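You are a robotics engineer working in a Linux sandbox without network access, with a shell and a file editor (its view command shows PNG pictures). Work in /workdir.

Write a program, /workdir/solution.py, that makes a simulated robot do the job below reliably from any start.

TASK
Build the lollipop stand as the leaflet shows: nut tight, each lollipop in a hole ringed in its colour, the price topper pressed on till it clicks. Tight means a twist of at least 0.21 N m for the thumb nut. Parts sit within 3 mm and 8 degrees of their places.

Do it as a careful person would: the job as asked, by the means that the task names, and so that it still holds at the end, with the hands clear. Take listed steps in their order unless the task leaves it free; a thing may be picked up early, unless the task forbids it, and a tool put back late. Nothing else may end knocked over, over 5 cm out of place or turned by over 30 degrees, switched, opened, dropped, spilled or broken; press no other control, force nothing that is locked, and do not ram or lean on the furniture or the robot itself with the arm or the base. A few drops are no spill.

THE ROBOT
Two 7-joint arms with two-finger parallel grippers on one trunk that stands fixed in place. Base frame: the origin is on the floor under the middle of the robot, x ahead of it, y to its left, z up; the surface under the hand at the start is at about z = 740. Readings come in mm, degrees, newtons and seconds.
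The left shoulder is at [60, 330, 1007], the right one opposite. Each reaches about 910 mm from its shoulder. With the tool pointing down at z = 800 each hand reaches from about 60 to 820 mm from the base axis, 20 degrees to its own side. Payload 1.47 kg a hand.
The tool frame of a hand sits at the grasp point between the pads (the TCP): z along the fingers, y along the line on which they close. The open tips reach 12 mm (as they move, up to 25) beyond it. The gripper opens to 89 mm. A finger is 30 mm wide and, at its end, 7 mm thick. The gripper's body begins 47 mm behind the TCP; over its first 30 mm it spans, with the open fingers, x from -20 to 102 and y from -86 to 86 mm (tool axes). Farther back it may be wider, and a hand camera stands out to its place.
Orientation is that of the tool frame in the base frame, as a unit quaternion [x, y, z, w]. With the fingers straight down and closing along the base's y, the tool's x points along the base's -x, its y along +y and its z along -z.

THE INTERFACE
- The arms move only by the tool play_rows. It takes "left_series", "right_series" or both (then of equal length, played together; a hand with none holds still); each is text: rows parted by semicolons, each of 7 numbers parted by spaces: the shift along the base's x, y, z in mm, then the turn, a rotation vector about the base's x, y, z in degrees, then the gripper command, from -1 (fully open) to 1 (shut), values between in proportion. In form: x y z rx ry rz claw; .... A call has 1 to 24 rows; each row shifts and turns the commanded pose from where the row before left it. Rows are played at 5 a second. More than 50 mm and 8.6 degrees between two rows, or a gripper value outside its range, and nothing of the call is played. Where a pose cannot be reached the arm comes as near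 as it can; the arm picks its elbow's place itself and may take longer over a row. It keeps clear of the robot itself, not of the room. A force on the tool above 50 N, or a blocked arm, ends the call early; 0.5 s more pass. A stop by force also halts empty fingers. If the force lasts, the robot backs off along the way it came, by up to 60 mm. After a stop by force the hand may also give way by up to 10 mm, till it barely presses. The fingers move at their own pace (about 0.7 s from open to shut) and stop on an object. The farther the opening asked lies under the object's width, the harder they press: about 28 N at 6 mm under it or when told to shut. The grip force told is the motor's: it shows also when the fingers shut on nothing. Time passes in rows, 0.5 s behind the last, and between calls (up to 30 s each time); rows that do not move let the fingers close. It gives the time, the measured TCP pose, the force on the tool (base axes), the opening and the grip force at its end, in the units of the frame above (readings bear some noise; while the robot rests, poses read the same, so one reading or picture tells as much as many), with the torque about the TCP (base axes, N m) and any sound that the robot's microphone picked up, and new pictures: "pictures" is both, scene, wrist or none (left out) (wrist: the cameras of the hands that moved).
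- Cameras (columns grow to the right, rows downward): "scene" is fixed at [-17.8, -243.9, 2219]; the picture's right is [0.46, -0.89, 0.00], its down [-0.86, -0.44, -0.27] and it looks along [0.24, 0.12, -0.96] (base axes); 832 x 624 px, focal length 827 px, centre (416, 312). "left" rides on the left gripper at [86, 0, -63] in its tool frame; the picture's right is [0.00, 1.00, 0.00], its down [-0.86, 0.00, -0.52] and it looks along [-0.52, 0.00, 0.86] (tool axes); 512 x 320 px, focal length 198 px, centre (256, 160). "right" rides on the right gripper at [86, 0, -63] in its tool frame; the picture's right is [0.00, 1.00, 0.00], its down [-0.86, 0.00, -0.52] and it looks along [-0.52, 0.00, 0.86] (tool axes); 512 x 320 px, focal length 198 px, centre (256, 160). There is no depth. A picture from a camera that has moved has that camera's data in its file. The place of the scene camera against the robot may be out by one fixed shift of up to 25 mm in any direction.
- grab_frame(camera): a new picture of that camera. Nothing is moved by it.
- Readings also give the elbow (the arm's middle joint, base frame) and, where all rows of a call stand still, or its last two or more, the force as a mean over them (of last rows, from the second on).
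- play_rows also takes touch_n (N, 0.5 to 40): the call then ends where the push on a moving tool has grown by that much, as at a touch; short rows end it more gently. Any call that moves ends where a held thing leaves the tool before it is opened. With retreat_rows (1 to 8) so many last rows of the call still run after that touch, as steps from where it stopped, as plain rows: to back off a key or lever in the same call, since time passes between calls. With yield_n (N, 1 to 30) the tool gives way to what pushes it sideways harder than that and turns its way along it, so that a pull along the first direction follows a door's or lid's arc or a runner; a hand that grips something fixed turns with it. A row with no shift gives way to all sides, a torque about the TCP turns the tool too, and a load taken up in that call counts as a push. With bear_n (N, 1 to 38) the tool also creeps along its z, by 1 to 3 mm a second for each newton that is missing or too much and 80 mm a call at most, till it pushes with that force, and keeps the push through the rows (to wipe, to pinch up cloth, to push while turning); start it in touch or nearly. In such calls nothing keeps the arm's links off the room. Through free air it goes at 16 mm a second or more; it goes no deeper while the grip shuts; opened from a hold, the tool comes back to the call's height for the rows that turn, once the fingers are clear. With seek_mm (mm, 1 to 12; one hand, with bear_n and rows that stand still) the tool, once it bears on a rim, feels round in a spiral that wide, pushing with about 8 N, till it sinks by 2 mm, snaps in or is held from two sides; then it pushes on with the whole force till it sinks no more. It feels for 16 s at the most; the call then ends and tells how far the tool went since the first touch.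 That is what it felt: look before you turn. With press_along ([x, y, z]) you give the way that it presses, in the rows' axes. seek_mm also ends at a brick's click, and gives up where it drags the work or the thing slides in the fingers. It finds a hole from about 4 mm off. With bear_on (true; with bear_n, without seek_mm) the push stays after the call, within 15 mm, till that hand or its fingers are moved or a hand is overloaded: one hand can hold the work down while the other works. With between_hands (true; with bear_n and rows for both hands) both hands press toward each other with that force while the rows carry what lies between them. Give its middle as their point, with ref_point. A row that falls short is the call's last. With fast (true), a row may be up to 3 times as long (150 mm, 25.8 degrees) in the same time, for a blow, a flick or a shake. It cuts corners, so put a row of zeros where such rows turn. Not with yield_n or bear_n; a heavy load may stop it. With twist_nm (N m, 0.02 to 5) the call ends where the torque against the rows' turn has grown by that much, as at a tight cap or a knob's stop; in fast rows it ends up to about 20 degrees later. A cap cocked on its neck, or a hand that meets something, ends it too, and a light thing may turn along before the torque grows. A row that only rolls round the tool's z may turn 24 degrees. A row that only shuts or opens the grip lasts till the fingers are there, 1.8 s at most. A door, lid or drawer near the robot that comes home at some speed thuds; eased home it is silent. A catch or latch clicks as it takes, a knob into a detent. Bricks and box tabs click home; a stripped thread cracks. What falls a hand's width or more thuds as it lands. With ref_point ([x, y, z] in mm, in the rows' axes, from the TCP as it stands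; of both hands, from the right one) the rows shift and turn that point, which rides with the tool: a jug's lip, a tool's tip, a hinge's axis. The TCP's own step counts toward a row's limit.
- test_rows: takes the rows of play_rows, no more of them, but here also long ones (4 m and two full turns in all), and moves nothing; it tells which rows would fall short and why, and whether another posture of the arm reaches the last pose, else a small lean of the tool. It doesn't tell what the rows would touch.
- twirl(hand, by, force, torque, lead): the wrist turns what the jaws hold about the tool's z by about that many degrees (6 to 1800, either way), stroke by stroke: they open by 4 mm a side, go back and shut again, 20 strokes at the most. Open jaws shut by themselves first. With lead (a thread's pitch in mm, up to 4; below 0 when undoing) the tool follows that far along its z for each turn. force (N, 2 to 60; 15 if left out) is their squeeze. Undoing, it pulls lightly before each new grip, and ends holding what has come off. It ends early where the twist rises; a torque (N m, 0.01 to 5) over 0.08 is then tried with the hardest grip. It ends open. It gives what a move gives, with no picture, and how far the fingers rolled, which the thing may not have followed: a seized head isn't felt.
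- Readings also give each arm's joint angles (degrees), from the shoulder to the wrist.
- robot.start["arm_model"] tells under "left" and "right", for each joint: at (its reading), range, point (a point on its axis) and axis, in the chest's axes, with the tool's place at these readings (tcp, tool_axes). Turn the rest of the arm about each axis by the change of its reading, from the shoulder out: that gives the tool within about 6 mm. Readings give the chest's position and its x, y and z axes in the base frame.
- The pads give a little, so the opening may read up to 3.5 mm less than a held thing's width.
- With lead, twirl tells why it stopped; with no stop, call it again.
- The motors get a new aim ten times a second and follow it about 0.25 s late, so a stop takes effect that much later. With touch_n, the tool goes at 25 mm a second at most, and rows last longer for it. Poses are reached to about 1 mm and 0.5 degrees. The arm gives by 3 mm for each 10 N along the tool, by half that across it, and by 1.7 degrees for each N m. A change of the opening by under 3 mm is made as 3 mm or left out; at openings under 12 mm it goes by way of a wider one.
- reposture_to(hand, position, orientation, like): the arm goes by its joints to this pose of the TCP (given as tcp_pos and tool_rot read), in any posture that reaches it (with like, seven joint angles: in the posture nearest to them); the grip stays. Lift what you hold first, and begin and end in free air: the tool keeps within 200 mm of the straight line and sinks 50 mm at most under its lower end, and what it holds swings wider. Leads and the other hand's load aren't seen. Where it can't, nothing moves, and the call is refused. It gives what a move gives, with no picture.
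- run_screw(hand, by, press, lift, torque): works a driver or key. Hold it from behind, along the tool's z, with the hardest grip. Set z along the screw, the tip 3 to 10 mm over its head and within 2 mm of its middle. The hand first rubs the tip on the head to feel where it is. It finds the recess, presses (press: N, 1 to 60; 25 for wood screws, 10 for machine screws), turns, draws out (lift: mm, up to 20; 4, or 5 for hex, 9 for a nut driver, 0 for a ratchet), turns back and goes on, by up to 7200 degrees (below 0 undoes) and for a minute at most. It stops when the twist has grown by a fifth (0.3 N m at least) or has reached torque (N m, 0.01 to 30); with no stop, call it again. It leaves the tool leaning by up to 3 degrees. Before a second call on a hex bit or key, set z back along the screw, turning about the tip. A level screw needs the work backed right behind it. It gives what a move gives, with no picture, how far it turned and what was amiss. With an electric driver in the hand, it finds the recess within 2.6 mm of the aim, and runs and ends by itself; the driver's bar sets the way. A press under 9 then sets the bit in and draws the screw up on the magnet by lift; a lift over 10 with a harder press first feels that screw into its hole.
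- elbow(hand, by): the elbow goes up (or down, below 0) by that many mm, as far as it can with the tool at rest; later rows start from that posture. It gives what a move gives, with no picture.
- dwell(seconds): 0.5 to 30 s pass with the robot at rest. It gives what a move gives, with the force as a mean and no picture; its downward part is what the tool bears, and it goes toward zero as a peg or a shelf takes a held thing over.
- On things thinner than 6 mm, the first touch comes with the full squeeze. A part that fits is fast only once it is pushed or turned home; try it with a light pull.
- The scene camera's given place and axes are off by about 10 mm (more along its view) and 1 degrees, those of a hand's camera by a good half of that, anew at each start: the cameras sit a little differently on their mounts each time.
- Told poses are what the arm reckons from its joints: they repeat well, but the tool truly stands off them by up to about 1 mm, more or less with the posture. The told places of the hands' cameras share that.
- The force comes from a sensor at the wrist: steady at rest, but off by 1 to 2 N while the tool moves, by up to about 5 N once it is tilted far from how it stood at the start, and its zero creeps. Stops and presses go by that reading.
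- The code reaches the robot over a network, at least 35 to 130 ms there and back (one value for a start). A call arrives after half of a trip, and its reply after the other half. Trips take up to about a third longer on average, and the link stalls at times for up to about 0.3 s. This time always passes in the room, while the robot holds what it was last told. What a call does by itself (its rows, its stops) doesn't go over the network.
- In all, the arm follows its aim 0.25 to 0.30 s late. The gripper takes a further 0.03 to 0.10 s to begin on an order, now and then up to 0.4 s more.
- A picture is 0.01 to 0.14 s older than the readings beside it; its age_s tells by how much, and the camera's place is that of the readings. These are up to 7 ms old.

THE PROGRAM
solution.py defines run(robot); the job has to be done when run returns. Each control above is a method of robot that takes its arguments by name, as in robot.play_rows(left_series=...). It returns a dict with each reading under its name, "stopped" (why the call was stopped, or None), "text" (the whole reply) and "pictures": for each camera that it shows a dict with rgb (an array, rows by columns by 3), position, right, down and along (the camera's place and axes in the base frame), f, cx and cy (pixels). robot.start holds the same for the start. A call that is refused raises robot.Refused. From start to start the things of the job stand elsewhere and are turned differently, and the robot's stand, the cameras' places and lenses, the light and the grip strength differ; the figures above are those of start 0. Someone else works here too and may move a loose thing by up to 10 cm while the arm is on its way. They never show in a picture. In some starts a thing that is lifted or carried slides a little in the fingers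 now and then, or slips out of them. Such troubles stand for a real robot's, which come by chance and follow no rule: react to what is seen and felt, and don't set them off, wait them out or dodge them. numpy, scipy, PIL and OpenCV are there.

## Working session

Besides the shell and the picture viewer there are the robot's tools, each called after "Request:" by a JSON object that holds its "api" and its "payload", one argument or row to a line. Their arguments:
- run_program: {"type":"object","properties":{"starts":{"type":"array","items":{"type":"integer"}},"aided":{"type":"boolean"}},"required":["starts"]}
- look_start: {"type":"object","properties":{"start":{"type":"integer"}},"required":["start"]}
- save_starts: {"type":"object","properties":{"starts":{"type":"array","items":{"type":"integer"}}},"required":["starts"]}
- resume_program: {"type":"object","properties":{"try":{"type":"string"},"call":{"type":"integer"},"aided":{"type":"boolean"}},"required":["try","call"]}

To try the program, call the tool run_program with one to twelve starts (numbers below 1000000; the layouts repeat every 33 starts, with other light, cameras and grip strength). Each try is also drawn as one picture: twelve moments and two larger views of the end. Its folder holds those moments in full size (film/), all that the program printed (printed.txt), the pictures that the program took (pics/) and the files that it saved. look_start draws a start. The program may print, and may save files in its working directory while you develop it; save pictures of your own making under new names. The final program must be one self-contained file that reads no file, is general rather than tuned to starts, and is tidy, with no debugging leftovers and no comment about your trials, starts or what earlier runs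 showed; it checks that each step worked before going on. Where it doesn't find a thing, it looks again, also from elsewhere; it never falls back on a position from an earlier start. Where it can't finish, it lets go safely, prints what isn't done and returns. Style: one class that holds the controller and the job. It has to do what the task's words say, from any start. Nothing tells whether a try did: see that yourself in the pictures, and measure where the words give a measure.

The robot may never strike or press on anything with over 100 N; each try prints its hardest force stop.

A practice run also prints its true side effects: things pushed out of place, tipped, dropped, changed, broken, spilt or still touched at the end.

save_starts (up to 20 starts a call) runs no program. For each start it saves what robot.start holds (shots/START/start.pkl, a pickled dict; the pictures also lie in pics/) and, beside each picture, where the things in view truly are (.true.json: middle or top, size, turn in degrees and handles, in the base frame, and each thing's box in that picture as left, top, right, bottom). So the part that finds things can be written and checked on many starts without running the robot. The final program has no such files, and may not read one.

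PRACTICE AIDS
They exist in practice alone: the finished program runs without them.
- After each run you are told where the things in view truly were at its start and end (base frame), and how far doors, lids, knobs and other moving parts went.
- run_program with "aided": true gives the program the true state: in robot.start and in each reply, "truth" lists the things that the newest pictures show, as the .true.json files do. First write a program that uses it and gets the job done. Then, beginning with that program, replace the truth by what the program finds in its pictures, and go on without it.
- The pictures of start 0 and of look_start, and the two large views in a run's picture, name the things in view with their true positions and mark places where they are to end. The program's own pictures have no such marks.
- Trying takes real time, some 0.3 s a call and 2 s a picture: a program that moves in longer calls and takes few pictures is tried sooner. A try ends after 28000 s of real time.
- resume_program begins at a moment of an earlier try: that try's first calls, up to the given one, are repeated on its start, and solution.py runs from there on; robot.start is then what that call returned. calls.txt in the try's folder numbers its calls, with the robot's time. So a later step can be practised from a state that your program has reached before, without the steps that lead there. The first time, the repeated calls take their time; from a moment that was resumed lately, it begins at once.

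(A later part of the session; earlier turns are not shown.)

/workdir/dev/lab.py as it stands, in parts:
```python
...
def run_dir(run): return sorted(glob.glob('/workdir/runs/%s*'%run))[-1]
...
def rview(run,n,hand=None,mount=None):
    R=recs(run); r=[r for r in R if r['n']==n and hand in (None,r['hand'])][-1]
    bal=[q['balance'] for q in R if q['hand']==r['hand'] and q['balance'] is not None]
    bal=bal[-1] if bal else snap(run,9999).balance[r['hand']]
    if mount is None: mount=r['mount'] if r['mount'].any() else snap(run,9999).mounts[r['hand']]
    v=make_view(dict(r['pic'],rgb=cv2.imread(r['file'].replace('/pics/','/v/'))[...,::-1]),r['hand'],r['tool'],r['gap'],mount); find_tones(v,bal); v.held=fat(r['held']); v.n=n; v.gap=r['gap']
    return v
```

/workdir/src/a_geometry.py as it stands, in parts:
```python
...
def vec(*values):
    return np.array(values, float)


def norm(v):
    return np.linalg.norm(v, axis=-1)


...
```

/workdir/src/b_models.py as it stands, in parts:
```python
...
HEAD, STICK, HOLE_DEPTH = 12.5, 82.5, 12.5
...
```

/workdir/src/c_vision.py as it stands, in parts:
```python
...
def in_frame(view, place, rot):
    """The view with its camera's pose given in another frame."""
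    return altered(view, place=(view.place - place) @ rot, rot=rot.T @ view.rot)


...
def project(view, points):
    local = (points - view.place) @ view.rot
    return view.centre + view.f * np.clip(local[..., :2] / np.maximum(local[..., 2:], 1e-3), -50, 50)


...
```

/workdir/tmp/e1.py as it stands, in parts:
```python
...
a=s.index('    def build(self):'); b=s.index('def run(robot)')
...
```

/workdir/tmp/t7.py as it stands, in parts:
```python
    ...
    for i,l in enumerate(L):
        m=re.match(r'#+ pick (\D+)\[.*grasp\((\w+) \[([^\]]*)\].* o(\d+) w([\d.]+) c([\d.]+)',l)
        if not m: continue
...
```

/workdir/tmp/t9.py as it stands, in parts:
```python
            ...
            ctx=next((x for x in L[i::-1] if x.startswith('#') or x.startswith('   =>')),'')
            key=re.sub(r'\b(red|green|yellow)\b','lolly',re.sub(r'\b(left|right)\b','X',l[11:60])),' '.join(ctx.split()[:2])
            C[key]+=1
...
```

View /workdir/tmp/a.png

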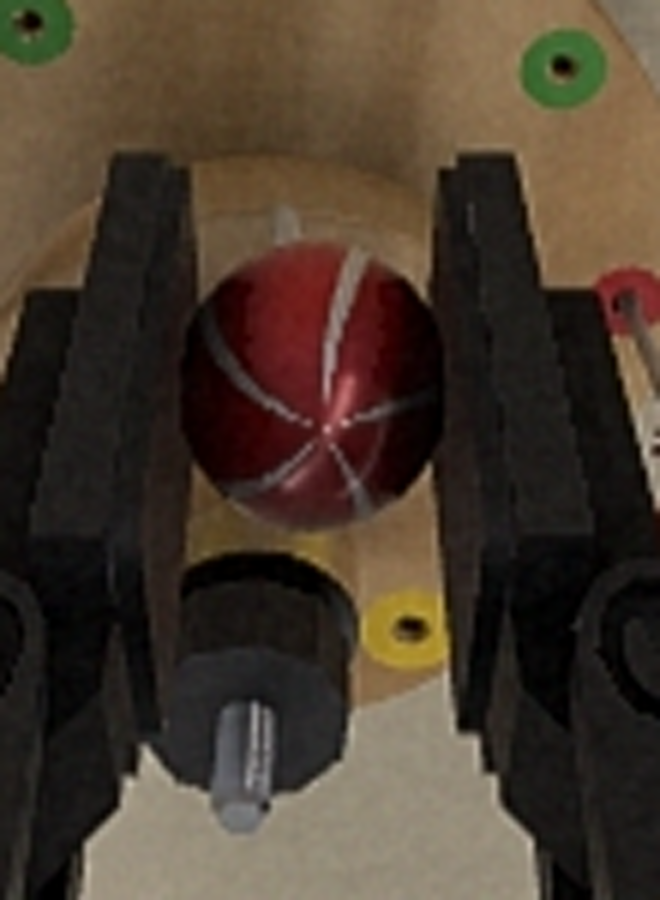

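```bash
cd /workdir && grep -h "SETBACK" runs/04[4-9]*/log.txt runs/05*/log.txt | sed -E 's/(red|green|yellow)/C/; s/(left|right)/H/' | sort | uniq -c | sort -rn; ls -d runs/04[4-9]* runs/05* | wc -l; for f in runs/0[345]*/log.txt; do grep -A9 "lay_down" $f | grep -E "touch_n=2.5.*g2[345]" | sed -E "s|^|$f |; s/ J\[[^]]*\] e[0-9]+//g; s/ M\[[^]]*\]//g" | cut -c1-170; done
```

```text
     36 !! SETBACK the C has slipped out of the H hand
     16 !! SETBACK no hand can take the C
     15 !! SETBACK no C is to be seen
      5 !! SETBACK the fingers did not close on the large tier
      5 !! SETBACK the fingers did not close on the C
      4 !! SETBACK there is no room to lay the C down
      4 !! SETBACK the fingers met something on their way to the C
      3 !! SETBACK the fingers did not close on the spacer
      3 !! SETBACK no hand can bring the C to the stand
      2 !! SETBACK the spacer has slipped out of the H hand
      2 !! SETBACK the large tier has slipped out of the H hand
      2 !! SETBACK the collar has slipped out of the H hand
      2 !! SETBACK the C lollipop does not go into its hole
      1 !! SETBACK the topper has slipped out of the H hand
      1 !! SETBACK the topper does not sit in the H hand as it should
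      1 !! SETBACK the small tier has slipped out of the H hand
      1 !! SETBACK the nut has slipped out of the H hand
      1 !! SETBACK the fingers did not close on the nut
      1 !! SETBACK the fingers did not close on the collar
      1 !! SETBACK the H hand met something on its way
      1 !! SETBACK the H hand finds no way to where it is needed
      1 !! SETBACK the C ring is not where it was
57
runs/032_start68/log.txt    297  634.9  r7 touch_n=2.5  r [392.5,-11.9,767.3] g25.0 F[-0.1,-0.7,0.2] stopped in row 7 (right hand): TOUCH
runs/032_start68/log.txt    470  910.1  r7 touch_n=2.5  r [377.2,54.5,768.4] g25.0 F[-0.3,-0.3,1.7] stopped in row 7 (right hand): TOUCH
runs/032_start69/log.txt     59  109.3  r7 touch_n=2.5  l [402.1,66.2,775.0] g25.5 F[-0.2,-0.3,0.0] stopped in row 7 (left hand): TOUCH
runs/032_start72/log.txt    295  642.7  r7 touch_n=2.5  r [337.2,-74.6,769.2] g24.9 F[0.1,0.6,0.7] stopped in row 7 (right hand): TOUCH
runs/032_start72/log.txt    469  900.7  r7 touch_n=2.5  r [370.6,-40.3,766.2] g24.9 F[0.1,0.9,0.5] stopped in row 7 (right hand): TOUCH
runs/032_start73/log.txt    303  728.4  r7 touch_n=2.5  r [402.4,158.0,770.6] g24.7 F[-0.5,0.2,-0.2] stopped in row 7 (right hand): TOUCH
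runs/032_start77/log.txt    219  538.0  r7 touch_n=2.5  r [360.9,-92.0,769.5] g24.8 F[0.5,0.5,0.4] stopped in row 6 (right hand): TOUCH
runs/032_start77/log.txt    271  618.8  r7 touch_n=2.5  r [363.2,-98.2,770.6] g24.8 F[0.3,0.1,0.7] stopped in row 7 (right hand): TOUCH
runs/032_start77/log.txt    458  918.2  r7 touch_n=2.5  l [350.7,-102.4,769.5] g24.8 F[0.8,-0.4,0.9] stopped in row 7 (left hand): TOUCH
runs/032_start77/log.txt    626 1192.1  r7 touch_n=2.5  r [396.7,-90.4,772.8] g24.8 F[0.2,0.5,0.2] stopped in row 7 (right hand): TOUCH
runs/032_start80/log.txt    298  696.6  r7 touch_n=2.5  r [405.0,-102.2,766.2] g24.8 F[0.4,0.3,-0.6] stopped in row 7 (right hand): TOUCH
runs/032_start84/log.txt    298  681.7  r7 touch_n=2.5  l [437.0,46.7,775.2] g24.8 F[0.1,-0.1,-0.4] stopped in row 7 (left hand): TOUCH
runs/032_start84/log.txt    462  964.7  r7 touch_n=2.5  l [446.5,54.0,768.3] g24.8 F[-0.2,0.2,0.2] stopped in row 7 (left hand): TOUCH
runs/032_start84/log.txt    655 1297.0  r7 touch_n=2.5  r [429.3,-28.7,779.0] g23.9 F[0.1,0.1,-0.4] stopped in row 7 (right hand): TOUCH
runs/032_start91/log.txt    518 1045.7  r7 touch_n=2.5  l [382.2,-21.2,767.8] g24.8 F[0.1,0.4,0.9] stopped in row 7 (left hand): TOUCH
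runs/032_start92/log.txt    279  667.7  r7 touch_n=2.5  r [400.9,188.0,773.3] g24.8 F[0.1,-0.8,0.9] stopped in row 7 (right hand): TOUCH
runs/032_start92/log.txt    468  992.1  r7 touch_n=2.5  l [386.7,254.0,767.3] g24.8 F[-0.7,-0.8,-0.3] stopped in row 7 (left hand): TOUCH
runs/032_start92/log.txt    630 1235.4  r7 touch_n=2.5  r [374.1,-264.7,769.2] g24.8 F[-0.2,-0.5,1.1] stopped in row 7 (right hand): TOUCH
runs/032_start93/log.txt    204  502.0  r7 touch_n=2.5  l [369.3,-1.0,767.0] g24.8 F[-0.4,0.3,0.6] stopped in row 7 (left hand): TOUCH
runs/032_start93/log.txt    256  588.1  r7 touch_n=2.5  r [379.2,84.9,774.4] g24.8 F[0.2,-0.8,0.1] stopped in row 7 (right hand): TOUCH
runs/032_start93/log.txt    304  663.9  r7 touch_n=2.5  l [400.1,64.1,766.6] g24.8 F[0.2,0.1,0.2] stopped in row 7 (left hand): TOUCH
runs/032_start93/log.txt    429  856.4  r7 touch_n=2.5  r [326.7,49.6,769.2] g24.8 F[-0.2,-0.8,0.2] stopped in row 7 (right hand): TOUCH
runs/032_start93/log.txt    484  936.5  r7 touch_n=2.5  r [380.7,-0.1,768.8] g24.8 F[-0.1,-0.6,2.5] stopped in row 7 (right hand): TOUCH
runs/032_start93/log.txt    642 1188.1  r7 touch_n=2.5  r [404.0,-92.4,768.2] g24.8 F[-0.2,-0.1,2.4] stopped in row 7 (right hand): TOUCH
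runs/045_start75/log.txt    588 1269.0  r7 touch_n=2.5  l [325.1,-44.8,773.7] g24.8 F[0.3,-0.5,0.7] stopped in row 7 (left hand): TOUCH
runs/045_start75/log.txt    801 1768.1  r7 touch_n=2.5  l [358.2,-271.0,769.3] g24.8 F[-1.8,0.5,-0.7] stopped in row 7 (left hand): TOUCH
runs/047_start75/log.txt   1326 2789.6  r7 touch_n=2.5  l [385.3,-34.2,772.7] g24.8 F[-0.8,-0.3,1.5] stopped in row 6 (left hand): TOUCH
runs/048_start132/log.txt    596 1132.5  r7 touch_n=2.5  l [485.5,126.9,776.5] g24.5 F[-0.5,0.2,0.4] stopped in row 7 (left hand): TOUCH
runs/048_start133/log.txt     57  112.7  r7 touch_n=2.5  r [652.6,38.3,766.0] g25.5 F[-0.1,-0.1,0.6] stopped in row 7 (right hand): TOUCH
runs/048_start134/log.txt    284  600.0  r7 touch_n=2.5  r [396.1,-15.2,766.6] g24.8 F[-0.2,-0.1,0.7] stops so far: 1, the hardest at 50 N | stopped in row 7 (right hand)
runs/048_start147/log.txt     56  107.9  r7 touch_n=2.5  l [393.0,174.1,766.0] g25.6 F[-0.2,0.1,0.6] stopped in row 7 (left hand): TOUCH
runs/048_start147/log.txt    283  684.3  r7 touch_n=2.5  r [544.5,169.8,768.3] g24.8 F[0.1,-0.5,-0.1] stopped in row 7 (right hand): TOUCH
runs/048_start147/log.txt    611 1214.8  r7 touch_n=2.5  r [512.6,137.5,768.0] g24.8 F[-0.4,-0.3,0.0] stopped in row 7 (right hand): TOUCH
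runs/048_start149/log.txt    271  622.4  r7 touch_n=2.5  r [567.0,-73.0,775.9] g24.8 F[0.2,-0.3,0.4] stopped in row 7 (right hand): TOUCH
runs/048_start149/log.txt    435  882.6  r7 touch_n=2.5  r [494.6,-132.4,769.8] g24.8 F[-0.5,-1.3,0.2] stopped in row 7 (right hand): TOUCH
runs/048_start149/log.txt    554 1072.8  r7 touch_n=2.5  r [451.9,-150.3,767.2] g24.8 F[0.0,-1.2,0.2] stopped in row 7 (right hand): TOUCH
runs/048_start149/log.txt    605 1152.4  r7 touch_n=2.5  r [462.0,-129.5,767.2] g24.8 F[-0.1,-1.5,0.1] stopped in row 7 (right hand): TOUCH
runs/048_start151/log.txt    416  827.2  r7 touch_n=2.5  l [360.1,110.7,775.2] g24.8 F[0.1,0.2,0.7] stopped in row 7 (left hand): TOUCH
runs/048_start152/log.txt    615 1169.4  r7 touch_n=2.5  r [491.6,184.3,774.9] g24.4 F[1.8,-1.9,2.3] stopped in row 6 (right hand): TOUCH
runs/048_start164/log.txt    429  861.1  r7 touch_n=2.5  r [502.6,-74.2,767.4] g24.8 F[-0.5,-0.3,-0.9] stopped in row 7 (right hand): TOUCH
runs/048_start164/log.txt    632 1184.5  r7 touch_n=2.5  r [501.4,-73.6,767.1] g24.8 F[-0.2,-0.5,-0.4] stopped in row 7 (right hand): TOUCH
runs/049_start136/log.txt     57  113.2  r7 touch_n=2.5  r [455.0,172.8,770.6] g25.7 F[-0.1,0.2,0.2] stopped in row 7 (right hand): TOUCH
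runs/049_start136/log.txt    315  697.5  r7 touch_n=2.5  r [472.3,235.1,782.5] g24.8 F[0.2,-0.2,0.5] stopped in row 6 (right hand): TOUCH
runs/049_start137/log.txt    324  684.8  r7 touch_n=2.5  r [390.4,-120.2,769.8] g24.8 F[-0.5,-1.0,0.3] stopped in row 7 (right hand): TOUCH
runs/049_start145/log.txt    311  680.8  r7 touch_n=2.5  r [379.2,-26.3,770.8] g24.7 F[-0.3,0.2,-1.2] stopped in row 7 (right hand): TOUCH
runs/049_start145/log.txt    504  963.0  r7 touch_n=2.5  r [403.4,-12.4,769.2] g24.7 F[-0.7,-0.3,-0.8] stopped in row 7 (right hand): TOUCH
runs/049_start148/log.txt    429  895.5  r7 touch_n=2.5  r [390.4,-83.1,768.5] g24.9 F[-0.3,-0.4,-0.5] stopped in row 7 (right hand): TOUCH
runs/049_start158/log.txt    260  573.7  r7 touch_n=2.5  r [402.9,192.4,775.9] g24.8 F[0.0,-0.3,1.1] stopped in row 6 (right hand): TOUCH
runs/049_start158/log.txt    447  881.1  r7 touch_n=2.5  l [366.5,183.3,766.9] g24.8 F[0.4,1.4,0.1] stopped in row 7 (left hand): TOUCH
runs/049_start158/log.txt    612 1140.7  r7 touch_n=2.5  r [418.6,-228.7,769.6] g24.8 F[-0.6,-0.6,1.4] stopped in row 7 (right hand): TOUCH
runs/049_start159/log.txt    234  557.2  r7 touch_n=2.5  r [414.2,227.3,769.0] g24.8 F[1.0,0.4,1.9] stopped in row 7 (right hand): TOUCH
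runs/049_start159/log.txt    283  635.2  r7 touch_n=2.5  l [404.2,65.5,766.8] g24.8 F[0.0,-0.5,0.4] stopped in row 6 (left hand): TOUCH
runs/049_start159/log.txt    431  877.5  r7 touch_n=2.5  r [331.1,49.7,766.6] g24.8 F[-0.1,1.1,0.0] stopped in row 7 (right hand): TOUCH
runs/049_start159/log.txt    482  959.0  r7 touch_n=2.5  r [379.4,-5.7,769.5] g24.8 F[0.7,0.5,1.0] stopped in row 7 (right hand): TOUCH
runs/049_start159/log.txt    638 1207.8  r7 touch_n=2.5  r [407.4,-90.2,769.4] g24.8 F[0.3,1.2,0.6] stopped in row 7 (right hand): TOUCH
runs/049_start163/log.txt    667 1292.5  r7 touch_n=2.5  r [364.9,90.9,768.4] g25.5 F[1.6,0.5,0.4] stopped in row 7 (right hand): TOUCH
runs/049_start169/log.txt    317  689.8  r7 touch_n=2.5  r [593.1,129.9,762.8] g24.8 F[0.5,-0.5,0.4] stopped in row 7 (right hand): TOUCH
runs/050_start138/log.txt    249  583.5  r7 touch_n=2.5  r [396.9,99.6,780.2] g24.7 F[-0.5,0.4,0.7] stopped in row 3 (right hand): TOUCH
runs/050_start138/log.txt    321  698.0  r7 touch_n=2.5  l [360.9,61.5,767.7] g25.5 F[0.0,0.6,1.3] stopped in row 7 (left hand): TOUCH
runs/050_start138/log.txt    338  726.8  r7 touch_n=2.5  r [348.1,-57.5,769.9] g24.7 F[-0.5,-0.5,0.8] stopped in row 7 (right hand): TOUCH
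runs/050_start138/log.txt    507  994.7  r7 touch_n=2.5  r [373.0,-139.9,766.5] g24.7 F[-0.7,0.9,0.7] stopped in row 7 (right hand): TOUCH
runs/050_start139/log.txt    245  577.4  r7 touch_n=2.5  r [403.8,157.6,769.8] g24.8 F[0.7,-0.2,-0.9] stopped in row 7 (right hand): TOUCH
runs/050_start139/log.txt    316  688.7  r7 touch_n=2.5  l [459.0,197.5,779.5] g24.8 F[-0.6,0.4,0.9] 
runs/050_start139/log.txt    679 1280.3  r7 touch_n=2.5  r [334.1,-178.6,769.2] g24.8 F[1.1,-0.3,-0.8] stopped in row 7 (right hand): TOUCH
runs/050_start139/log.txt    739 1371.9  r7 touch_n=2.5  r [376.2,-229.6,776.5] g24.4 F[0.7,-0.5,-1.3] stopped in row 7 (right hand): TOUCH
runs/050_start140/log.txt    447  904.9  r7 touch_n=2.5  r [595.9,134.0,769.3] g24.8 F[-0.3,-1.0,-0.1] stopped in row 7 (right hand): TOUCH
runs/050_start140/log.txt    633 1193.7  r7 touch_n=2.5  l [616.7,17.2,774.7] g24.8 F[0.4,1.1,1.1] stopped in row 7 (left hand): TOUCH
runs/050_start142/log.txt    284  670.8  r7 touch_n=2.5  r [588.4,-84.4,775.4] g24.9 F[0.1,-0.2,0.1] stopped in row 7 (right hand): TOUCH
runs/050_start142/log.txt    599 1189.3  r7 touch_n=2.5  r [370.3,-27.4,769.6] g24.9 F[0.4,-0.2,0.3] stopped in row 6 (right hand): TOUCH
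runs/050_start143/log.txt    217  508.5  r7 touch_n=2.5  l [416.7,-99.9,769.6] g24.7 F[0.2,0.2,0.8] stopped in row 7 (left hand): TOUCH
runs/050_start143/log.txt    271  599.6  r7 touch_n=2.5  r [380.1,-44.7,771.8] g24.7 F[-0.4,-0.3,0.2] stopped in row 7 (right hand): TOUCH
runs/050_start143/log.txt    460  903.3  r7 touch_n=2.5  l [355.6,-102.6,769.0] g24.7 F[0.3,0.3,-0.1] stopped in row 7 (left hand): TOUCH
runs/050_start143/log.txt    622 1167.3  r7 touch_n=2.5  r [396.4,-72.8,769.8] g24.7 F[-0.2,0.8,-0.2] stopped in row 6 (right hand): TOUCH
runs/050_start144/log.txt    663 1222.0  r7 touch_n=2.5  r [434.3,-153.2,769.5] g24.8 F[-0.3,0.2,0.8] stopped in row 7 (right hand): TOUCH
runs/050_start146/log.txt    298  633.4  r7 touch_n=2.5  r [387.7,-117.3,766.1] g24.8 F[-0.2,0.2,0.3] stopped in row 7 (right hand): TOUCH
runs/050_start162/log.txt    256  558.5  r7 touch_n=2.5  r [332.2,234.0,767.8] g24.8 F[-0.2,-0.1,0.7] stopped in row 7 (right hand): TOUCH
runs/050_start162/log.txt    303  628.7  r7 touch_n=2.5  r [439.3,-200.6,775.6] g24.8 F[0.1,0.1,0.3] stopped in row 7 (right hand): TOUCH
runs/050_start170/log.txt    307  652.1  r7 touch_n=2.5  r [402.6,-109.5,768.9] g24.9 F[-0.4,0.2,-0.1] stopped in row 6 (right hand): TOUCH
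runs/050_start170/log.txt    491  952.5  r7 touch_n=2.5  r [348.4,-57.7,769.3] g24.9 F[-0.8,-0.1,0.5] stopped in row 7 (right hand): TOUCH
runs/050_start170/log.txt    532 1030.7  r7 touch_n=2.5  r [412.5,-87.7,779.5] g23.1 F[0.0,0.2,0.8] stopped in row 7 (right hand): TOUCH
runs/050_start191/log.txt    266  599.7  r7 touch_n=2.5  r [402.7,185.6,773.5] g24.8 F[0.9,0.1,1.7] stopped in row 7 (right hand): TOUCH
runs/050_start191/log.txt    412  836.4  r7 touch_n=2.5  l [404.0,209.8,767.2] g24.8 F[0.4,0.2,0.9] stopped in row 7 (left hand): TOUCH
runs/050_start191/log.txt    470  925.2  r7 touch_n=2.5  r [411.1,207.8,768.9] g24.8 F[0.5,-0.5,0.8] stopped in row 7 (right hand): TOUCH
runs/050_start191/log.txt    628 1172.1  r7 touch_n=2.5  r [374.8,-266.4,768.8] g24.8 F[0.9,-1.2,1.0] stopped in row 7 (right hand): TOUCH
runs/050_start191/log.txt    669 1249.3  r7 touch_n=2.5  r [438.2,226.8,776.2] g23.5 F[1.1,-0.5,1.8] stopped in row 7 (right hand): TOUCH
runs/050_start196/log.txt    465  968.4  r7 touch_n=2.5  l [367.4,-125.2,768.7] g25.0 F[0.2,-0.1,-0.2] stopped in row 7 (left hand): TOUCH
runs/051_start139/log.txt    284  675.6  r7 touch_n=2.5  r [404.4,158.6,769.5] g24.8 F[0.5,-0.3,-0.8] stopped in row 7 (right hand): TOUCH
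runs/051_start139/log.txt    608 1169.2  r7 touch_n=2.5  r [342.4,-182.6,776.1] g24.8 F[1.4,-1.0,-1.8] stopped in row 5 (right hand): TOUCH
runs/051_start139/log.txt    682 1284.9  r7 touch_n=2.5  r [379.0,-229.1,773.9] g24.8 F[1.1,-0.5,-1.7] stopped in row 7 (right hand): TOUCH
runs/051_start200/log.txt    289  647.0  r7 touch_n=2.5  r [387.9,-18.7,767.5] g24.8 F[0.1,-0.3,0.1] stopped in row 7 (right hand): TOUCH
runs/051_start200/log.txt    468  931.3  r7 touch_n=2.5  r [375.8,56.1,770.0] g24.8 F[0.3,-0.5,0.7] stopped in row 7 (right hand): TOUCH
runs/051_start201/log.txt    664 1236.6  r7 touch_n=2.5  l [424.7,-190.8,774.7] g24.0 F[-0.3,0.0,0.1] stopped in row 7 (left hand): TOUCH
runs/051_start202/log.txt     79  161.8  r7 touch_n=2.5  r [444.5,164.3,766.8] g25.6 F[0.1,0.0,0.1] stopped in row 7 (right hand): TOUCH
runs/051_start202/log.txt    326  717.7  r7 touch_n=2.5  r [593.2,129.5,761.9] g24.8 F[-0.1,0.7,-0.1] stopped in row 7 (right hand): TOUCH
runs/051_start202/log.txt    710 1332.2  r7 touch_n=2.5  r [463.3,132.9,764.5] g25.6 F[0.0,0.9,-0.7] stopped in row 7 (right hand): TOUCH
runs/051_start203/log.txt    298  609.3  r7 touch_n=2.5  r [403.0,-111.7,770.9] g24.8 F[-0.4,-0.4,1.2] stopped in row 7 (right hand): TOUCH
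runs/051_start203/log.txt    535 1022.3  r7 touch_n=2.5  r [373.0,-46.3,769.0] g24.8 F[0.5,-0.5,0.1] stopped in row 7 (right hand): TOUCH
runs/051_start203/log.txt    591 1111.7  r7 touch_n=2.5  r [345.1,-58.1,769.2] g24.8 F[0.6,-0.8,0.3] stopped in row 7 (right hand): TOUCH
runs/051_start203/log.txt   1000 1807.0  r7 touch_n=2.5  r [381.3,-86.9,769.0] g24.8 F[1.2,-0.6,-0.8] stopped in row 7 (right hand): TOUCH
runs/051_start204/log.txt    306  698.0  r7 touch_n=2.5  r [336.7,-75.4,768.3] g24.8 F[-1.2,-1.2,0.8] stopped in row 7 (right hand): TOUCH
runs/051_start204/log.txt    470  973.1  r7 touch_n=2.5  r [370.7,-35.3,767.0] g24.8 F[-0.7,-0.2,0.2] stopped in row 7 (right hand): TOUCH
runs/051_start204/log.txt    707 1364.3  r7 touch_n=2.5  r [677.9,-332.2,774.6] g24.8 F[-1.1,-0.3,0.4] 
runs/051_start206/log.txt    355  760.1  r7 touch_n=2.5  r [637.7,-66.2,772.0] g24.4 F[-0.2,-0.5,1.1] stopped in row 7 (right hand): TOUCH
runs/051_start206/log.txt    500  991.0  r7 touch_n=2.5  r [620.0,-82.1,769.6] g24.8 F[0.4,-0.4,1.2] stopped in row 7 (right hand): TOUCH
runs/051_start206/log.txt    557 1084.3  r7 touch_n=2.5  l [610.3,-28.0,767.3] g24.8 F[0.2,0.4,0.2] stopped in row 7 (left hand): TOUCH
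runs/051_start206/log.txt    722 1331.0  r7 touch_n=2.5  r [594.5,-68.3,773.6] g24.8 F[0.2,-0.5,1.1] stopped in row 7 (right hand): TOUCH
runs/051_start207/log.txt    597 1110.2  r7 touch_n=2.5  r [396.3,-29.7,767.7] g25.0 F[0.0,0.4,-0.6] stopped in row 7 (right hand): TOUCH
runs/052_start203/log.txt    553 1100.8  r7 touch_n=2.5  r [414.1,-94.2,776.4] g24.8 F[0.1,-0.9,-0.7] stopped in row 6 (right hand): TOUCH
runs/052_start203/log.txt    707 1351.2  r7 touch_n=2.5  r [397.9,-89.6,769.2] g24.8 F[0.1,0.0,-0.1] stopped in row 7 (right hand): TOUCH
runs/052_start203/log.txt    760 1435.5  r7 touch_n=2.5  r [342.6,-57.2,769.8] g24.8 F[0.4,-1.0,-0.5] stopped in row 7 (right hand): TOUCH
runs/053_start208/log.txt    293  641.0  r7 touch_n=2.5  r [585.8,-86.1,774.5] g24.9 F[-0.4,0.3,-1.0] stopped in row 7 (right hand): TOUCH
runs/053_start208/log.txt    570 1103.8  r7 touch_n=2.5  r [409.0,-84.6,779.6] g23.5 F[0.2,0.2,-0.2] stopped in row 7 (right hand): TOUCH
runs/053_start208/log.txt    629 1200.3  r7 touch_n=2.5  r [370.7,-25.0,769.5] g24.9 F[-0.1,0.4,-0.9] stopped in row 7 (right hand): TOUCH
runs/053_start208/log.txt    710 1311.4  r7 touch_n=2.5  r [628.7,-160.8,789.6] g24.9 F[0.1,0.2,-0.7] 
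runs/053_start209/log.txt     62  117.1  r7 touch_n=2.5  l [626.3,-38.2,768.2] g25.5 F[0.4,0.4,0.1] stopped in row 7 (left hand): TOUCH
runs/053_start209/log.txt    255  542.7  r7 touch_n=2.5  r [357.6,-90.8,769.4] g24.8 F[0.1,0.1,0.5] stopped in row 6 (right hand): TOUCH
runs/053_start209/log.txt    308  622.6  r7 touch_n=2.5  r [360.6,-98.9,769.4] g24.8 F[-0.3,-0.4,0.9] stopped in row 7 (right hand): TOUCH
runs/053_start209/log.txt    653 1136.8  r7 touch_n=2.5  r [331.3,45.6,771.7] g24.8 F[-0.1,-0.3,0.9] stopped in row 7 (right hand): TOUCH
runs/053_start210/log.txt    507 1033.9  r7 touch_n=2.5  l [338.8,-38.7,766.6] g24.9 F[0.3,-1.4,0.3] stopped in row 7 (left hand): TOUCH
runs/053_start210/log.txt    692 1324.0  r7 touch_n=2.5  r [452.8,-122.8,768.4] g24.9 F[-0.7,0.8,0.1] stopped in row 7 (right hand): TOUCH
runs/053_start211/log.txt    322  638.8  r7 touch_n=2.5  l [545.8,650.4,782.8] g24.8 F[0.3,0.7,-1.6] 
runs/053_start211/log.txt    397  795.7  r7 touch_n=2.5  r [380.3,-27.6,769.5] g24.8 F[-0.4,-0.4,0.8] stopped in row 7 (right hand): TOUCH
runs/053_start212/log.txt    357  803.7  r7 touch_n=2.5  r [388.8,-118.7,767.5] g24.8 F[0.0,0.0,-0.2] stopped in row 7 (right hand): TOUCH
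runs/053_start212/log.txt    707 1384.2  r7 touch_n=2.5  r [347.4,-64.7,767.8] g24.8 F[0.0,-0.4,0.4] stopped in row 7 (right hand): TOUCH
runs/053_start213/log.txt     55  105.8  r7 touch_n=2.5  l [394.2,173.7,766.2] g25.6 F[-0.1,0.0,0.1] stopped in row 7 (left hand): TOUCH
runs/053_start213/log.txt    285  660.5  r7 touch_n=2.5  r [547.4,172.1,769.6] g24.8 F[-0.1,0.4,-0.3] stopped in row 7 (right hand): TOUCH
runs/053_start213/log.txt    616 1196.4  r7 touch_n=2.5  r [509.2,134.5,767.9] g24.8 F[1.8,0.2,-0.9] stopped in row 7 (right hand): TOUCH
runs/053_start214/log.txt    454  981.2  r7 touch_n=2.5  l [337.0,-203.7,767.1] g24.8 F[-0.2,0.0,0.4] stopped in row 7 (left hand): TOUCH
runs/053_start214/log.txt    505 1064.6  r7 touch_n=2.5  r [370.7,-221.7,769.3] g24.8 F[-0.1,-0.4,0.4] stopped in row 7 (right hand): TOUCH
runs/053_start215/log.txt    274  644.4  r7 touch_n=2.5  r [565.4,-72.7,775.8] g24.8 F[0.4,0.3,0.9] stopped in row 7 (right hand): TOUCH
runs/053_start215/log.txt    453  936.8  r7 touch_n=2.5  r [488.7,-130.4,774.9] g24.8 F[0.4,0.4,-0.1] stopped in row 5 (right hand): TOUCH
runs/053_start215/log.txt    632 1273.8  r7 touch_n=2.5  r [463.8,-127.0,767.6] g24.8 F[0.4,0.7,-0.1] stopped in row 7 (right hand): TOUCH
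runs/053_start215/log.txt    680 1353.3  r7 touch_n=2.5  r [451.9,-148.5,767.4] g24.8 F[0.5,0.4,0.0] stopped in row 7 (right hand): TOUCH
runs/053_start216/log.txt    262  590.7  r7 touch_n=2.5  l [374.1,22.2,776.3] g24.8 F[0.2,-0.3,0.7] stopped in row 7 (left hand): TOUCH
runs/053_start216/log.txt    393  817.1  r7 touch_n=2.5  l [448.9,57.4,767.6] g24.8 F[0.4,-0.5,0.9] stopped in row 7 (left hand): TOUCH
runs/053_start216/log.txt    445  902.3  r7 touch_n=2.5  l [384.9,18.9,768.0] g24.8 F[0.6,-0.4,0.2] stopped in row 7 (left hand): TOUCH
runs/053_start217/log.txt     51  100.5  r7 touch_n=2.5  l [612.6,-33.7,766.7] g24.9 F[-0.2,-0.1,0.5] stopped in row 7 (left hand): TOUCH
runs/053_start217/log.txt    268  604.8  r7 touch_n=2.5  r [445.8,-96.8,767.0] g24.9 F[-0.1,-0.5,1.1] stopped in row 7 (right hand): TOUCH
runs/053_start217/log.txt    435  879.0  r7 touch_n=2.5  r [676.2,-11.3,769.4] g24.9 F[0.2,-0.3,0.7] stopped in row 7 (right hand): TOUCH
runs/053_start218/log.txt    573 1204.4  r7 touch_n=2.5  r [515.2,167.9,771.5] g24.4 F[0.1,-0.2,0.7] stopped in row 7 (right hand): TOUCH
runs/053_start236/log.txt    265  588.6  r7 touch_n=2.5  l [357.0,151.4,774.7] g24.8 F[-0.2,-0.1,0.0] stopped in row 7 (left hand): TOUCH
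runs/053_start236/log.txt    319  680.4  r7 touch_n=2.5  r [406.4,171.0,770.1] g24.8 F[0.2,0.2,0.4] stopped in row 7 (right hand): TOUCH
runs/053_start236/log.txt    488  944.8  r7 touch_n=2.5  r [348.1,-59.0,769.3] g24.8 F[0.1,0.1,0.7] stopped in row 7 (right hand): TOUCH
```

```bash
cd /workdir && grep -n "SETBACK" runs/053_start208/log.txt; n=$(grep -n "does not go into" runs/053_start208/log.txt | cut -d: -f1); sed -n "$((n-75)),$((n+12))p" runs/053_start208/log.txt | sed -E 's/ J\[[^]]*\] e[0-9]+//g; s/ M\[[^]]*\]//g; s/stopped in row.*TOUCH/T/; s/ +/ /g' | grep -vE "^ ?\[|aim_stick (left|right)" | cut -c1-150
```

```text
845:!! SETBACK the yellow lollipop does not go into its hole
 652 1238.0 r3 l [534.8,-121.4,894.2] g26.0 F[-0.1,0.5,-0.6] 
 655 1243.7 r19 l [310.6,559.9,1040.0] g26.0 F[-0.1,0.1,-0.3] 
 => hand_over ['yellow[ 0. 0. 15.] az180 el80 s0.69'] cpu1.4
 657 test right hand would fall short: row 16 (row 16: the arm is stretched; short by 19.0 mm and 4.0 degrees; another posture of the arm reaches the 
 658 test right hand would fall short: row 15 (row 15: the arm is stretched; short by 19.0 mm and 4.0 degrees; another posture of the arm reaches the 
 660 1250.5 r19 [pic] r [495.4,181.7,984.6] g24.9 F[0.0,0.4,-0.9] 
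 661 1251.8 r3 [pic] r [486.2,172.4,972.4] g24.9 F[0.0,0.5,-1.1] 
 => aim_stick hole [502. 178.1 858. ] tip [-13.8 1.3 92.6] head [-0.2 0.1 11.3] cpu0.1
 662 1252.9 r2 r [497.2,180.2,964.0] g24.9 F[-0.5,0.3,-1.2] 
 663 1253.9 r2 r [497.3,180.6,961.7] g24.9 F[-0.8,-0.4,3.0] 
 664 1254.9 r2 r [498.6,179.3,961.4] g24.9 F[-0.9,0.5,2.4] 
 665 1255.9 r2 r [499.7,178.3,961.5] g24.9 F[-0.8,0.6,2.3] 
TIGHT 666 insert/plant right nut* 5.7 2/2 ends 22.6 5.7
 666 1257.1 r11 touch_n=3 r [500.2,178.1,961.4] g24.9 F[-0.2,0.2,-0.6] T
 667 1258.5 r4 [pic] r [500.1,177.5,987.6] g24.9 F[-0.1,0.2,-1.1] 
 668 1259.8 r3 [pic] r [487.2,171.8,978.3] g24.9 F[0.0,0.4,-1.1] 
 => aim_stick hole [501.9 177.9 858. ] tip [-21.6 1.1 99.5] head [-1.8 0.2 19.4] cpu0.1
 669 1260.9 r2 r [496.2,180.5,972.8] g24.9 F[-0.2,0.2,-1.3] 
 670 1261.9 r2 r [496.0,180.2,967.3] g24.9 F[0.1,0.4,-0.9] 
 671 1262.9 r2 r [497.8,178.9,967.0] g24.9 F[-0.2,0.3,-1.4] 
 672 1264.0 r2 r [498.6,178.7,967.1] g24.9 F[-0.1,0.1,-1.2] 
 673 1265.7 r11 touch_n=3 r [499.5,178.3,959.1] g24.9 F[-0.1,-0.1,-1.1] T
 674 1267.1 r4 [pic] r [499.0,178.4,986.1] g24.9 F[0.1,0.1,-1.3] 
 675 1268.4 r3 [pic] r [486.2,172.0,976.6] g24.9 F[0.3,0.1,-1.3] 
 => aim_stick hole [502.4 177.7 858. ] tip [-20.6 1.3 97. ] head [ 1.2 0.1 17.4] cpu0.1
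 676 1269.5 r2 r [495.1,181.2,970.6] g24.9 F[0.0,0.2,-1.3] 
 677 1270.5 r2 r [495.6,181.2,964.5] g24.9 F[0.1,0.2,-1.0] 
 678 1271.5 r2 r [497.0,178.8,964.0] g24.9 F[0.3,0.3,-1.0] 
 679 1272.5 r2 r [498.1,178.3,964.3] g24.9 F[0.0,0.2,-1.0] 
 680 1274.0 r11 touch_n=3 r [498.0,178.3,960.1] g24.9 F[0.2,0.3,-1.1] T
 681 1275.4 r4 [pic] r [498.1,178.1,985.9] g24.9 F[0.1,0.4,-1.1] 
 682 1276.7 r3 [pic] r [481.9,173.6,977.4] g24.9 F[0.1,0.1,-1.0] 
 => aim_stick hole [501.9 178. 858. ] tip [-21.2 0.8 98.5] head [ 2.8 0.1 19.5] cpu0.1
 683 1277.8 r2 r [488.9,182.6,971.1] g24.9 F[-0.3,-0.2,-1.2] 
 684 1278.8 r2 r [489.3,182.6,965.6] g24.9 F[0.0,0.0,-1.0] 
 685 1279.9 r2 r [491.4,181.0,965.4] g24.9 F[-0.3,0.1,-1.0] 
 686 1280.9 r2 r [491.3,181.0,965.4] g24.9 F[-0.2,0.2,-1.1] 
TIGHT 687 insert/plant right nut* 7.9 2/2 ends 25.6 7.9
 687 1282.4 r11 touch_n=3 r [491.0,180.2,961.5] g24.9 F[0.1,0.4,-0.5] T
 688 1283.8 r4 [pic] r [491.3,180.7,986.8] g24.9 F[0.0,0.3,-1.0] 
 689 1285.1 r3 [pic] r [479.7,174.1,978.1] g24.9 F[-0.1,0.3,-0.7] 
 => aim_stick hole [502.4 178. 858. ] tip [-22.2 1. 99. ] head [ 2.4 0.1 20.3] cpu0.1
 690 1286.2 r2 r [494.8,180.6,972.1] g24.9 F[0.1,0.0,-0.9] 
 691 1287.2 r2 r [494.7,180.4,965.4] g24.9 F[0.2,0.0,-1.2] 
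 692 1288.2 r2 r [497.1,180.0,965.8] g24.9 F[0.1,0.2,-0.9] 
 693 1289.2 r2 r [497.0,179.0,965.9] g24.9 F[0.0,0.2,-1.1] 
 694 1290.8 r11 touch_n=3 r [496.7,179.3,960.7] g24.9 F[-0.1,0.6,-0.7] T
 695 1292.2 r4 [pic] r [497.0,178.9,986.8] g24.9 F[0.1,0.1,-1.0] 
 696 1293.5 r3 [pic] r [479.4,173.9,977.7] g24.9 F[0.3,0.3,-1.2] 
 => aim_stick hole [502.4 177.8 858. ] tip [-22.3 1.3 98.2] head [ 2.6 0. 19.6] cpu0.1
 697 1294.5 r2 r [487.8,181.6,971.6] g24.9 F[0.1,0.0,-0.9] 
 698 1295.6 r2 r [487.7,182.7,965.2] g24.9 F[0.1,0.3,-0.9] 
 699 1296.6 r2 r [489.9,181.0,965.4] g24.9 F[0.2,0.3,-1.0] 
 700 1297.6 r2 r [490.6,179.7,965.4] g24.9 F[0.0,0.2,-0.9] 
TIGHT 701 insert/plant right nut* 7.6 2/2 ends 25.3 7.6
 701 1299.1 r11 touch_n=3 r [490.6,179.9,961.2] g24.9 F[0.3,0.6,-0.5] T
 702 1300.5 r4 [pic] r [490.7,179.7,987.1] g24.9 F[0.3,0.2,-1.1] 
!! SETBACK the yellow lollipop does not go into its hole
# free_hands @702
 703 1302.3 r1 l [310.3,561.0,1040.0] g40.7 F[-0.2,-0.1,-0.4] 
 704 1303.3 r2 r [491.0,180.0,1021.0] g24.9 F[0.2,0.2,-1.5] 
## lay_down right @704
 708 1308.1 r14 r [628.2,-160.7,870.8] g24.9 F[-0.3,0.3,-1.3] 
 709 1309.3 r3 r [629.2,-160.8,810.7] g24.9 F[-0.2,0.4,-0.6] 
 710 1311.4 r7 touch_n=2.5 r [628.7,-160.8,789.6] g24.9 F[0.1,0.2,-0.7] 
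 711 1312.4 r1 r [628.6,-160.8,789.6] g43.1 F[-0.1,0.2,-0.7] 
 712 1313.8 r3 r [628.6,-160.7,865.0] g43.1 F[0.1,0.4,-0.4] 
 => lay_down [] cpu1.1
 714 1317.1 r13 r [306.6,-558.7,1040.6] g43.1 F[0.3,0.0,-0.9] 
# survey @714
```

```bash
cd /workdir && cat tmp/t18.py; grep -n "def held_stick" -A32 src/d_detect.py
```

```text
exec(open('/workdir/tmp/t1.py').read())
run=sys.argv[1]; a,b=int(sys.argv[2]),int(sys.argv[3]); P=vec(*map(float,sys.argv[4:7])); B=builder(run,int(sys.argv[7]))
near=[t for t in B.loose if norm(t.place-P)<130]
for t in near: print(t.kind,t.place,'az %.0f el %.0f'%(azimuth(t.rot[:,2]),np.degrees(np.arcsin(t.rot[2,2]))))
ims=[]
for r in recs(run):
    if a<=r['n']<=b:
        v=rview(run,r['n'],r['hand'])
        if visible(v,P[None])[0] and norm(v.place-P)<420:
            im=crop(v,near,P,80,320); cv2.putText(im,'%d%s'%(r['n'],r['hand'][0]),(5,20),0,.6,(255,0,0),2); ims.append(im)
print(len(ims)); sheet(ims[-12:],4)
256:def held_stick(view, head, expected):
257-    """The direction of a held lollipop's stick, from a view in the tool frame, and how clearly its tip shows."""
258-    best, tone = expected, view.tones["stick"]
259-    for span, step in ((24, 0.6), (1.2, 0.1)):
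260-        pitch, roll = (v.ravel() for v in np.meshgrid(*[np.arange(-span, span + step / 2, step)] * 2))
261-        ways = turn(np.c_[roll / 2, pitch, 0 * roll]) @ best
262-        shaft = head + ways[:, None] * (STICK - vec(2, 4, 6, 9, 12, 16))[:, None]
263-        side = unit(np.cross(ways, shaft[:, 0] - view.place))
264-        onward = unit(np.cross(shaft[:, 0] - view.place, side))
265-        end = head + STICK * ways + 2 * np.cross(ways, side) * np.sign(np.sum(np.cross(ways, side) * onward, 1))[:, None]
266-        flanks = sample(tone, project(view, shaft[..., None, :] + side[:, None, None] * vec(-3.2, -1, 1, 3.2)[:, None]))
267-        brink = sample(tone, project(view, end[:, None] + onward[:, None] * vec(-2, -1, 1, 2)[:, None]))
268-        ridge = np.minimum(flanks[..., 1] - flanks[..., 0], flanks[..., 2] - flanks[..., 3]).mean(1)
269-        drop = brink @ vec(1, 1, -1, -1) / 2
270-        merit = np.sqrt(np.maximum(ridge, 0) * np.maximum(drop, 0)) * np.exp(-(norm(ways - expected) / 0.3) ** 2)
271-        best = ways[merit.argmax()]
272-    return best, merit.max()
```

```bash
cd /workdir && cat > tmp/t41.py <<'E'
exec(open('/workdir/tmp/t1.py').read())
import re
run=sys.argv[1]; a,b=int(sys.argv[2]),int(sys.argv[3]); hand=sys.argv[4]
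L=open(run_dir(run)+'/log.txt').read().split('\n'); n=0; ims=[]
for l in L:
    m=re.match(r' +(\d+) ',l)
    if m: n=int(m[1])
    if '=> aim_stick' in l and a<=n<=b:
        tip,head=[np.array(x.split(),float) for x in re.findall(r'\[([^\]]*)\]',l)[1:3]]
        v=rview(run,n,hand); v=in_frame(v,*v.tool)
        c=project(v,vec(-5,0,70)); x0,y0=int(c[0])-30,int(c[1])-35; k=7
        im=cv2.resize(np.ascontiguousarray(v.rgb[y0:y0+100,x0:x0+60,::-1]),None,fx=k,fy=k,interpolation=cv2.INTER_CUBIC)
        for p in (tip,head):
            q=(project(v,p)-(x0,y0)+.5)*k; cv2.circle(im,(int(q[0]),int(q[1])),3,(255,0,0),-1)
        r=HEAD/norm(head-v.place)*v.f*k; cv2.circle(im,(int(q[0]),int(q[1])),int(r),(255,0,0),1)
        cv2.putText(im,str(n),(5,20),0,.7,(255,0,0),2); ims.append(im)
cv2.imwrite('tmp/a.png',np.hstack(ims[:4]))
E
python tmp/t41.py 053_start208 660 690 right
```

```text
(no output)
```

View /workdir/tmp/a.png

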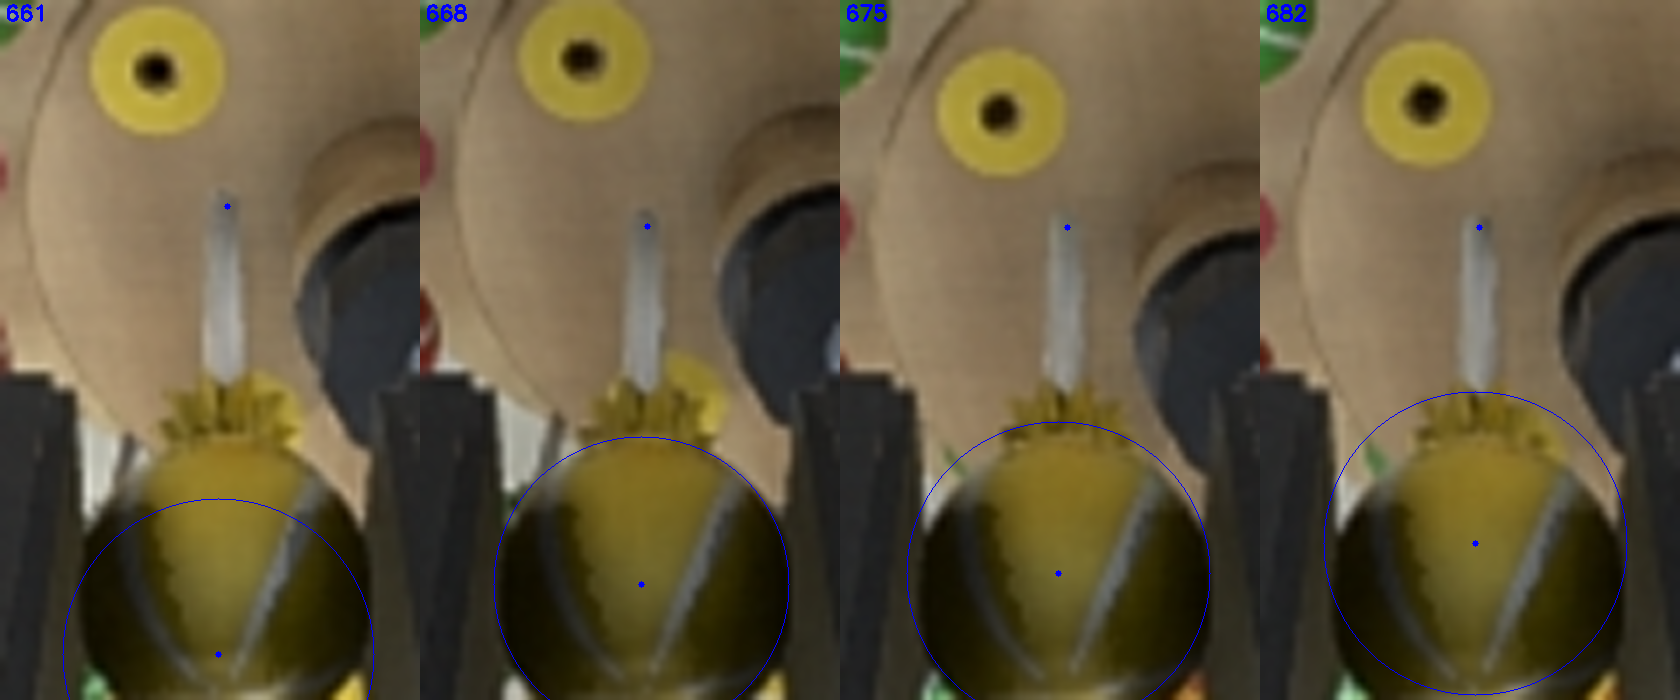

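```bash
cd /workdir && grep -nE "^ *(660|663|665|666|670|672|673|679|680) " runs/053_start208/log.txt | cut -c1-170; echo; W=130 ./lg 053_start208 760 800 | grep -vE "^ ?\[|test" | head -40; grep -A2 "## aim_stick right" runs/053_start208/log.txt | sed -n 1,3p
```

```text
775:   660 1250.5  r19  [pic] r [495.4,181.7,984.6] g24.9 F[0.0,0.4,-0.9] J[45,40,13,59,-18,78,73] e1198 
782:   663 1253.9  r2   r [497.3,180.6,961.7] g24.9 F[-0.8,-0.4,3.0] J[44,40,13,64,-18,74,74] e1200 
784:   665 1255.9  r2   r [499.7,178.3,961.5] g24.9 F[-0.8,0.6,2.3] J[44,39,13,65,-17,73,73] e1202 
786:   666 1257.1  r11 touch_n=3  r [500.2,178.1,961.4] g24.9 F[-0.2,0.2,-0.6] M[-0.08,-0.06,0.01] J[44,39,13,65,-17,73,73] e1202 stopped in row 3 (right hand): TOUCH
794:   670 1261.9  r2   r [496.0,180.2,967.3] g24.9 F[0.1,0.4,-0.9] J[46,37,12,68,-21,71,76] e1209 
796:   672 1264.0  r2   r [498.6,178.7,967.1] g24.9 F[-0.1,0.1,-1.2] J[46,37,12,67,-21,71,76] e1209 
797:   673 1265.7  r11 touch_n=3  r [499.5,178.3,959.1] g24.9 F[-0.1,-0.1,-1.1] M[-0.08,-0.08,0.0] J[46,37,12,68,-21,70,76] e1208 stopped in row 6 (right hand): TOUCH
807:   679 1272.5  r2   r [498.1,178.3,964.3] g24.9 F[0.0,0.2,-1.0] J[47,36,11,70,-22,69,77] e1212 
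808:   680 1274.0  r11 touch_n=3  r [498.0,178.3,960.1] g24.9 F[0.2,0.3,-1.1] M[-0.08,0.0,0.0] J[47,36,11,70,-22,69,77] e1212 stopped in row 4 (right hand): TOUCH

 760 1397.5 r1 r [310.4,-559.5,1040.0] g40.7 F[-0.1,0.2,-1.0] 
 762 1400.8 r12 l [309.9,561.4,1040.4] g49.9 F[0.1,0.1,-0.5] 
# survey @762
 763 1404.1 r13 [pic] l [470.1,101.5,1010.0] g88.9 F[-0.1,-0.1,-0.6] r [470.3,-499.5,1009.8] g88.9 F[-0.4,0.2,-1.0] 
 764 1406.7 r6 [pic] l [469.5,291.8,1009.9] g88.9 F[0.2,-0.1,-0.5] r [469.5,-309.6,1009.9] g88.9 F[-0.2,0.2,-1.2] 
 765 1408.6 r6 [pic] l [469.5,482.3,1010.4] g88.9 F[-0.1,0.0,0.0] r [469.6,-120.0,1010.5] g88.9 F[0.1,0.0,-1.4] 
 766 1412.7 r17 [pic] l [568.9,561.7,1009.9] g88.9 F[0.0,-0.5,-0.7] r [568.8,-40.4,1009.6] g88.9 F[0.1,0.0,-1.1] 
 767 1415.4 r6 [pic] l [568.6,371.4,1009.9] g88.9 F[-0.5,-0.1,-0.5] r [568.9,-229.1,1010.2] g88.9 F[0.1,-0.1,-1.2] 
 768 1418.1 r6 [pic] l [568.2,182.0,1010.3] g88.9 F[0.4,0.3,-0.6] r [568.9,-419.6,1009.9] g88.9 F[0.1,0.0,-1.0] 
 => survey missing [] planted 12 
 foot[470.6 150.2 740. ] yaw0.0 s0.98 st1.00
 block[ 496.1 -251.1 740. ] yaw169.1 s0.94 st1.00
 leaflet[708.8 76.1 740. ] yaw-1.4 s0.55 st1.00
 peg block[480.3 -80.1 740. ] yaw0.1 s0.83 st1.00
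 topper[241.7 143.9 754.3] az32 el-6 s0.70 st1.00 cpu3.8
# crown @768
## pick topper[241.7 143.9 754.3] az32 el-6 s0.70 grasp(left [248.6 146. 768.6] lean[6.8 4.1 0. ] yaw31 o44 w25.0 c1.4) @768
 770 1424.6 r7 r [309.8,-560.1,1040.3] g88.9 F[0.0,0.2,-1.0] 
 772 1429.0 r15 [pic] l [247.1,147.7,843.3] g44.0 F[-0.4,0.2,-0.3] 
 773 1429.8 r1 l [247.6,147.6,801.0] g44.0 F[0.4,0.1,-0.5] 
 774 1431.8 r7 touch_n=5 l [248.1,146.3,768.5] g44.0 F[-0.2,0.2,-0.2] 
 775 1433.1 r1 l [248.2,146.4,768.6] g25.5 F[-0.3,0.4,-0.2] 
 776 1434.1 r2 l [247.8,146.9,780.8] g25.5 F[-0.1,-0.1,-1.1] 
 777 1435.3 r3 l [248.1,146.2,844.0] g25.5 F[0.0,0.2,-1.0] 
 => pick ['topper[ 6.8 -0. 14.3] az180 el7 s0.68'] cpu0.8
## hand_over left 0 pose([ 0. 0. 80.] lean[0. 0. 0.] yaw-0) @777
 778 1437.1 elbow r0 by=300 l [248.2,146.2,843.7] g25.5 F[0.0,0.0,-0.3] left hand out of reach, approached as far as the arm can: 
 780 1442.7 r24 l [495.6,285.9,1023.8] g25.5 F[-0.2,0.1,-1.1] 
 781 1444.1 r4 l [536.5,309.2,1054.0] g25.5 F[-0.3,0.4,-0.8] 
 783 1450.5 r24 r [489.4,207.4,1133.7] g29.7 F[-0.2,0.1,-1.2] 
 784 1452.3 r2 [pic] l [537.0,308.7,1053.8] g25.5 F[-0.3,0.2,-0.1] r [489.4,207.4,1133.6] g29.7 F[-0.1,-0.1,-1.2] 
 785 1453.3 r1 r [492.0,216.1,1125.1] g29.7 F[-0.4,0.1,-1.1] 
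 786 1456.2 r11 touch_n=4 r [508.8,250.9,1091.2] g29.7 F[0.0,0.0,-1.1] 
 787 1457.4 r1 r [509.0,250.7,1091.1] g5.3 F[0.3,-0.3,-1.1] 
 788 1458.4 r1 l [536.9,308.8,1053.8] g46.4 F[-0.5,0.4,-0.3] 
 789 1459.8 r4 l [556.2,349.2,1093.2] g46.4 F[-0.1,0.2,-0.3] 
 791 1462.4 r8 l [309.6,563.5,1038.6] g46.4 F[-0.2,0.1,-0.5] 
 792 1463.5 elbow r0 by=300 l [309.7,563.2,1039.1] g46.4 F[0.1,0.2,-0.6] left hand out of reach, approached as far as the arm can:
 => hand_over ['topper[ 0. 0. 80.] az0 el-90 s0.68'] cpu0.6
 794 1466.4 r11 [pic] r [468.5,148.9,1033.5] g5.3 F[-0.1,-0.1,-1.3] 
## aim_stick right [472.9 230.3 794. ] [[ 0.   1.   0. ]
 [ 1.  -0.   0.2]
 [ 0.2  0.  -1. ]] @237
```

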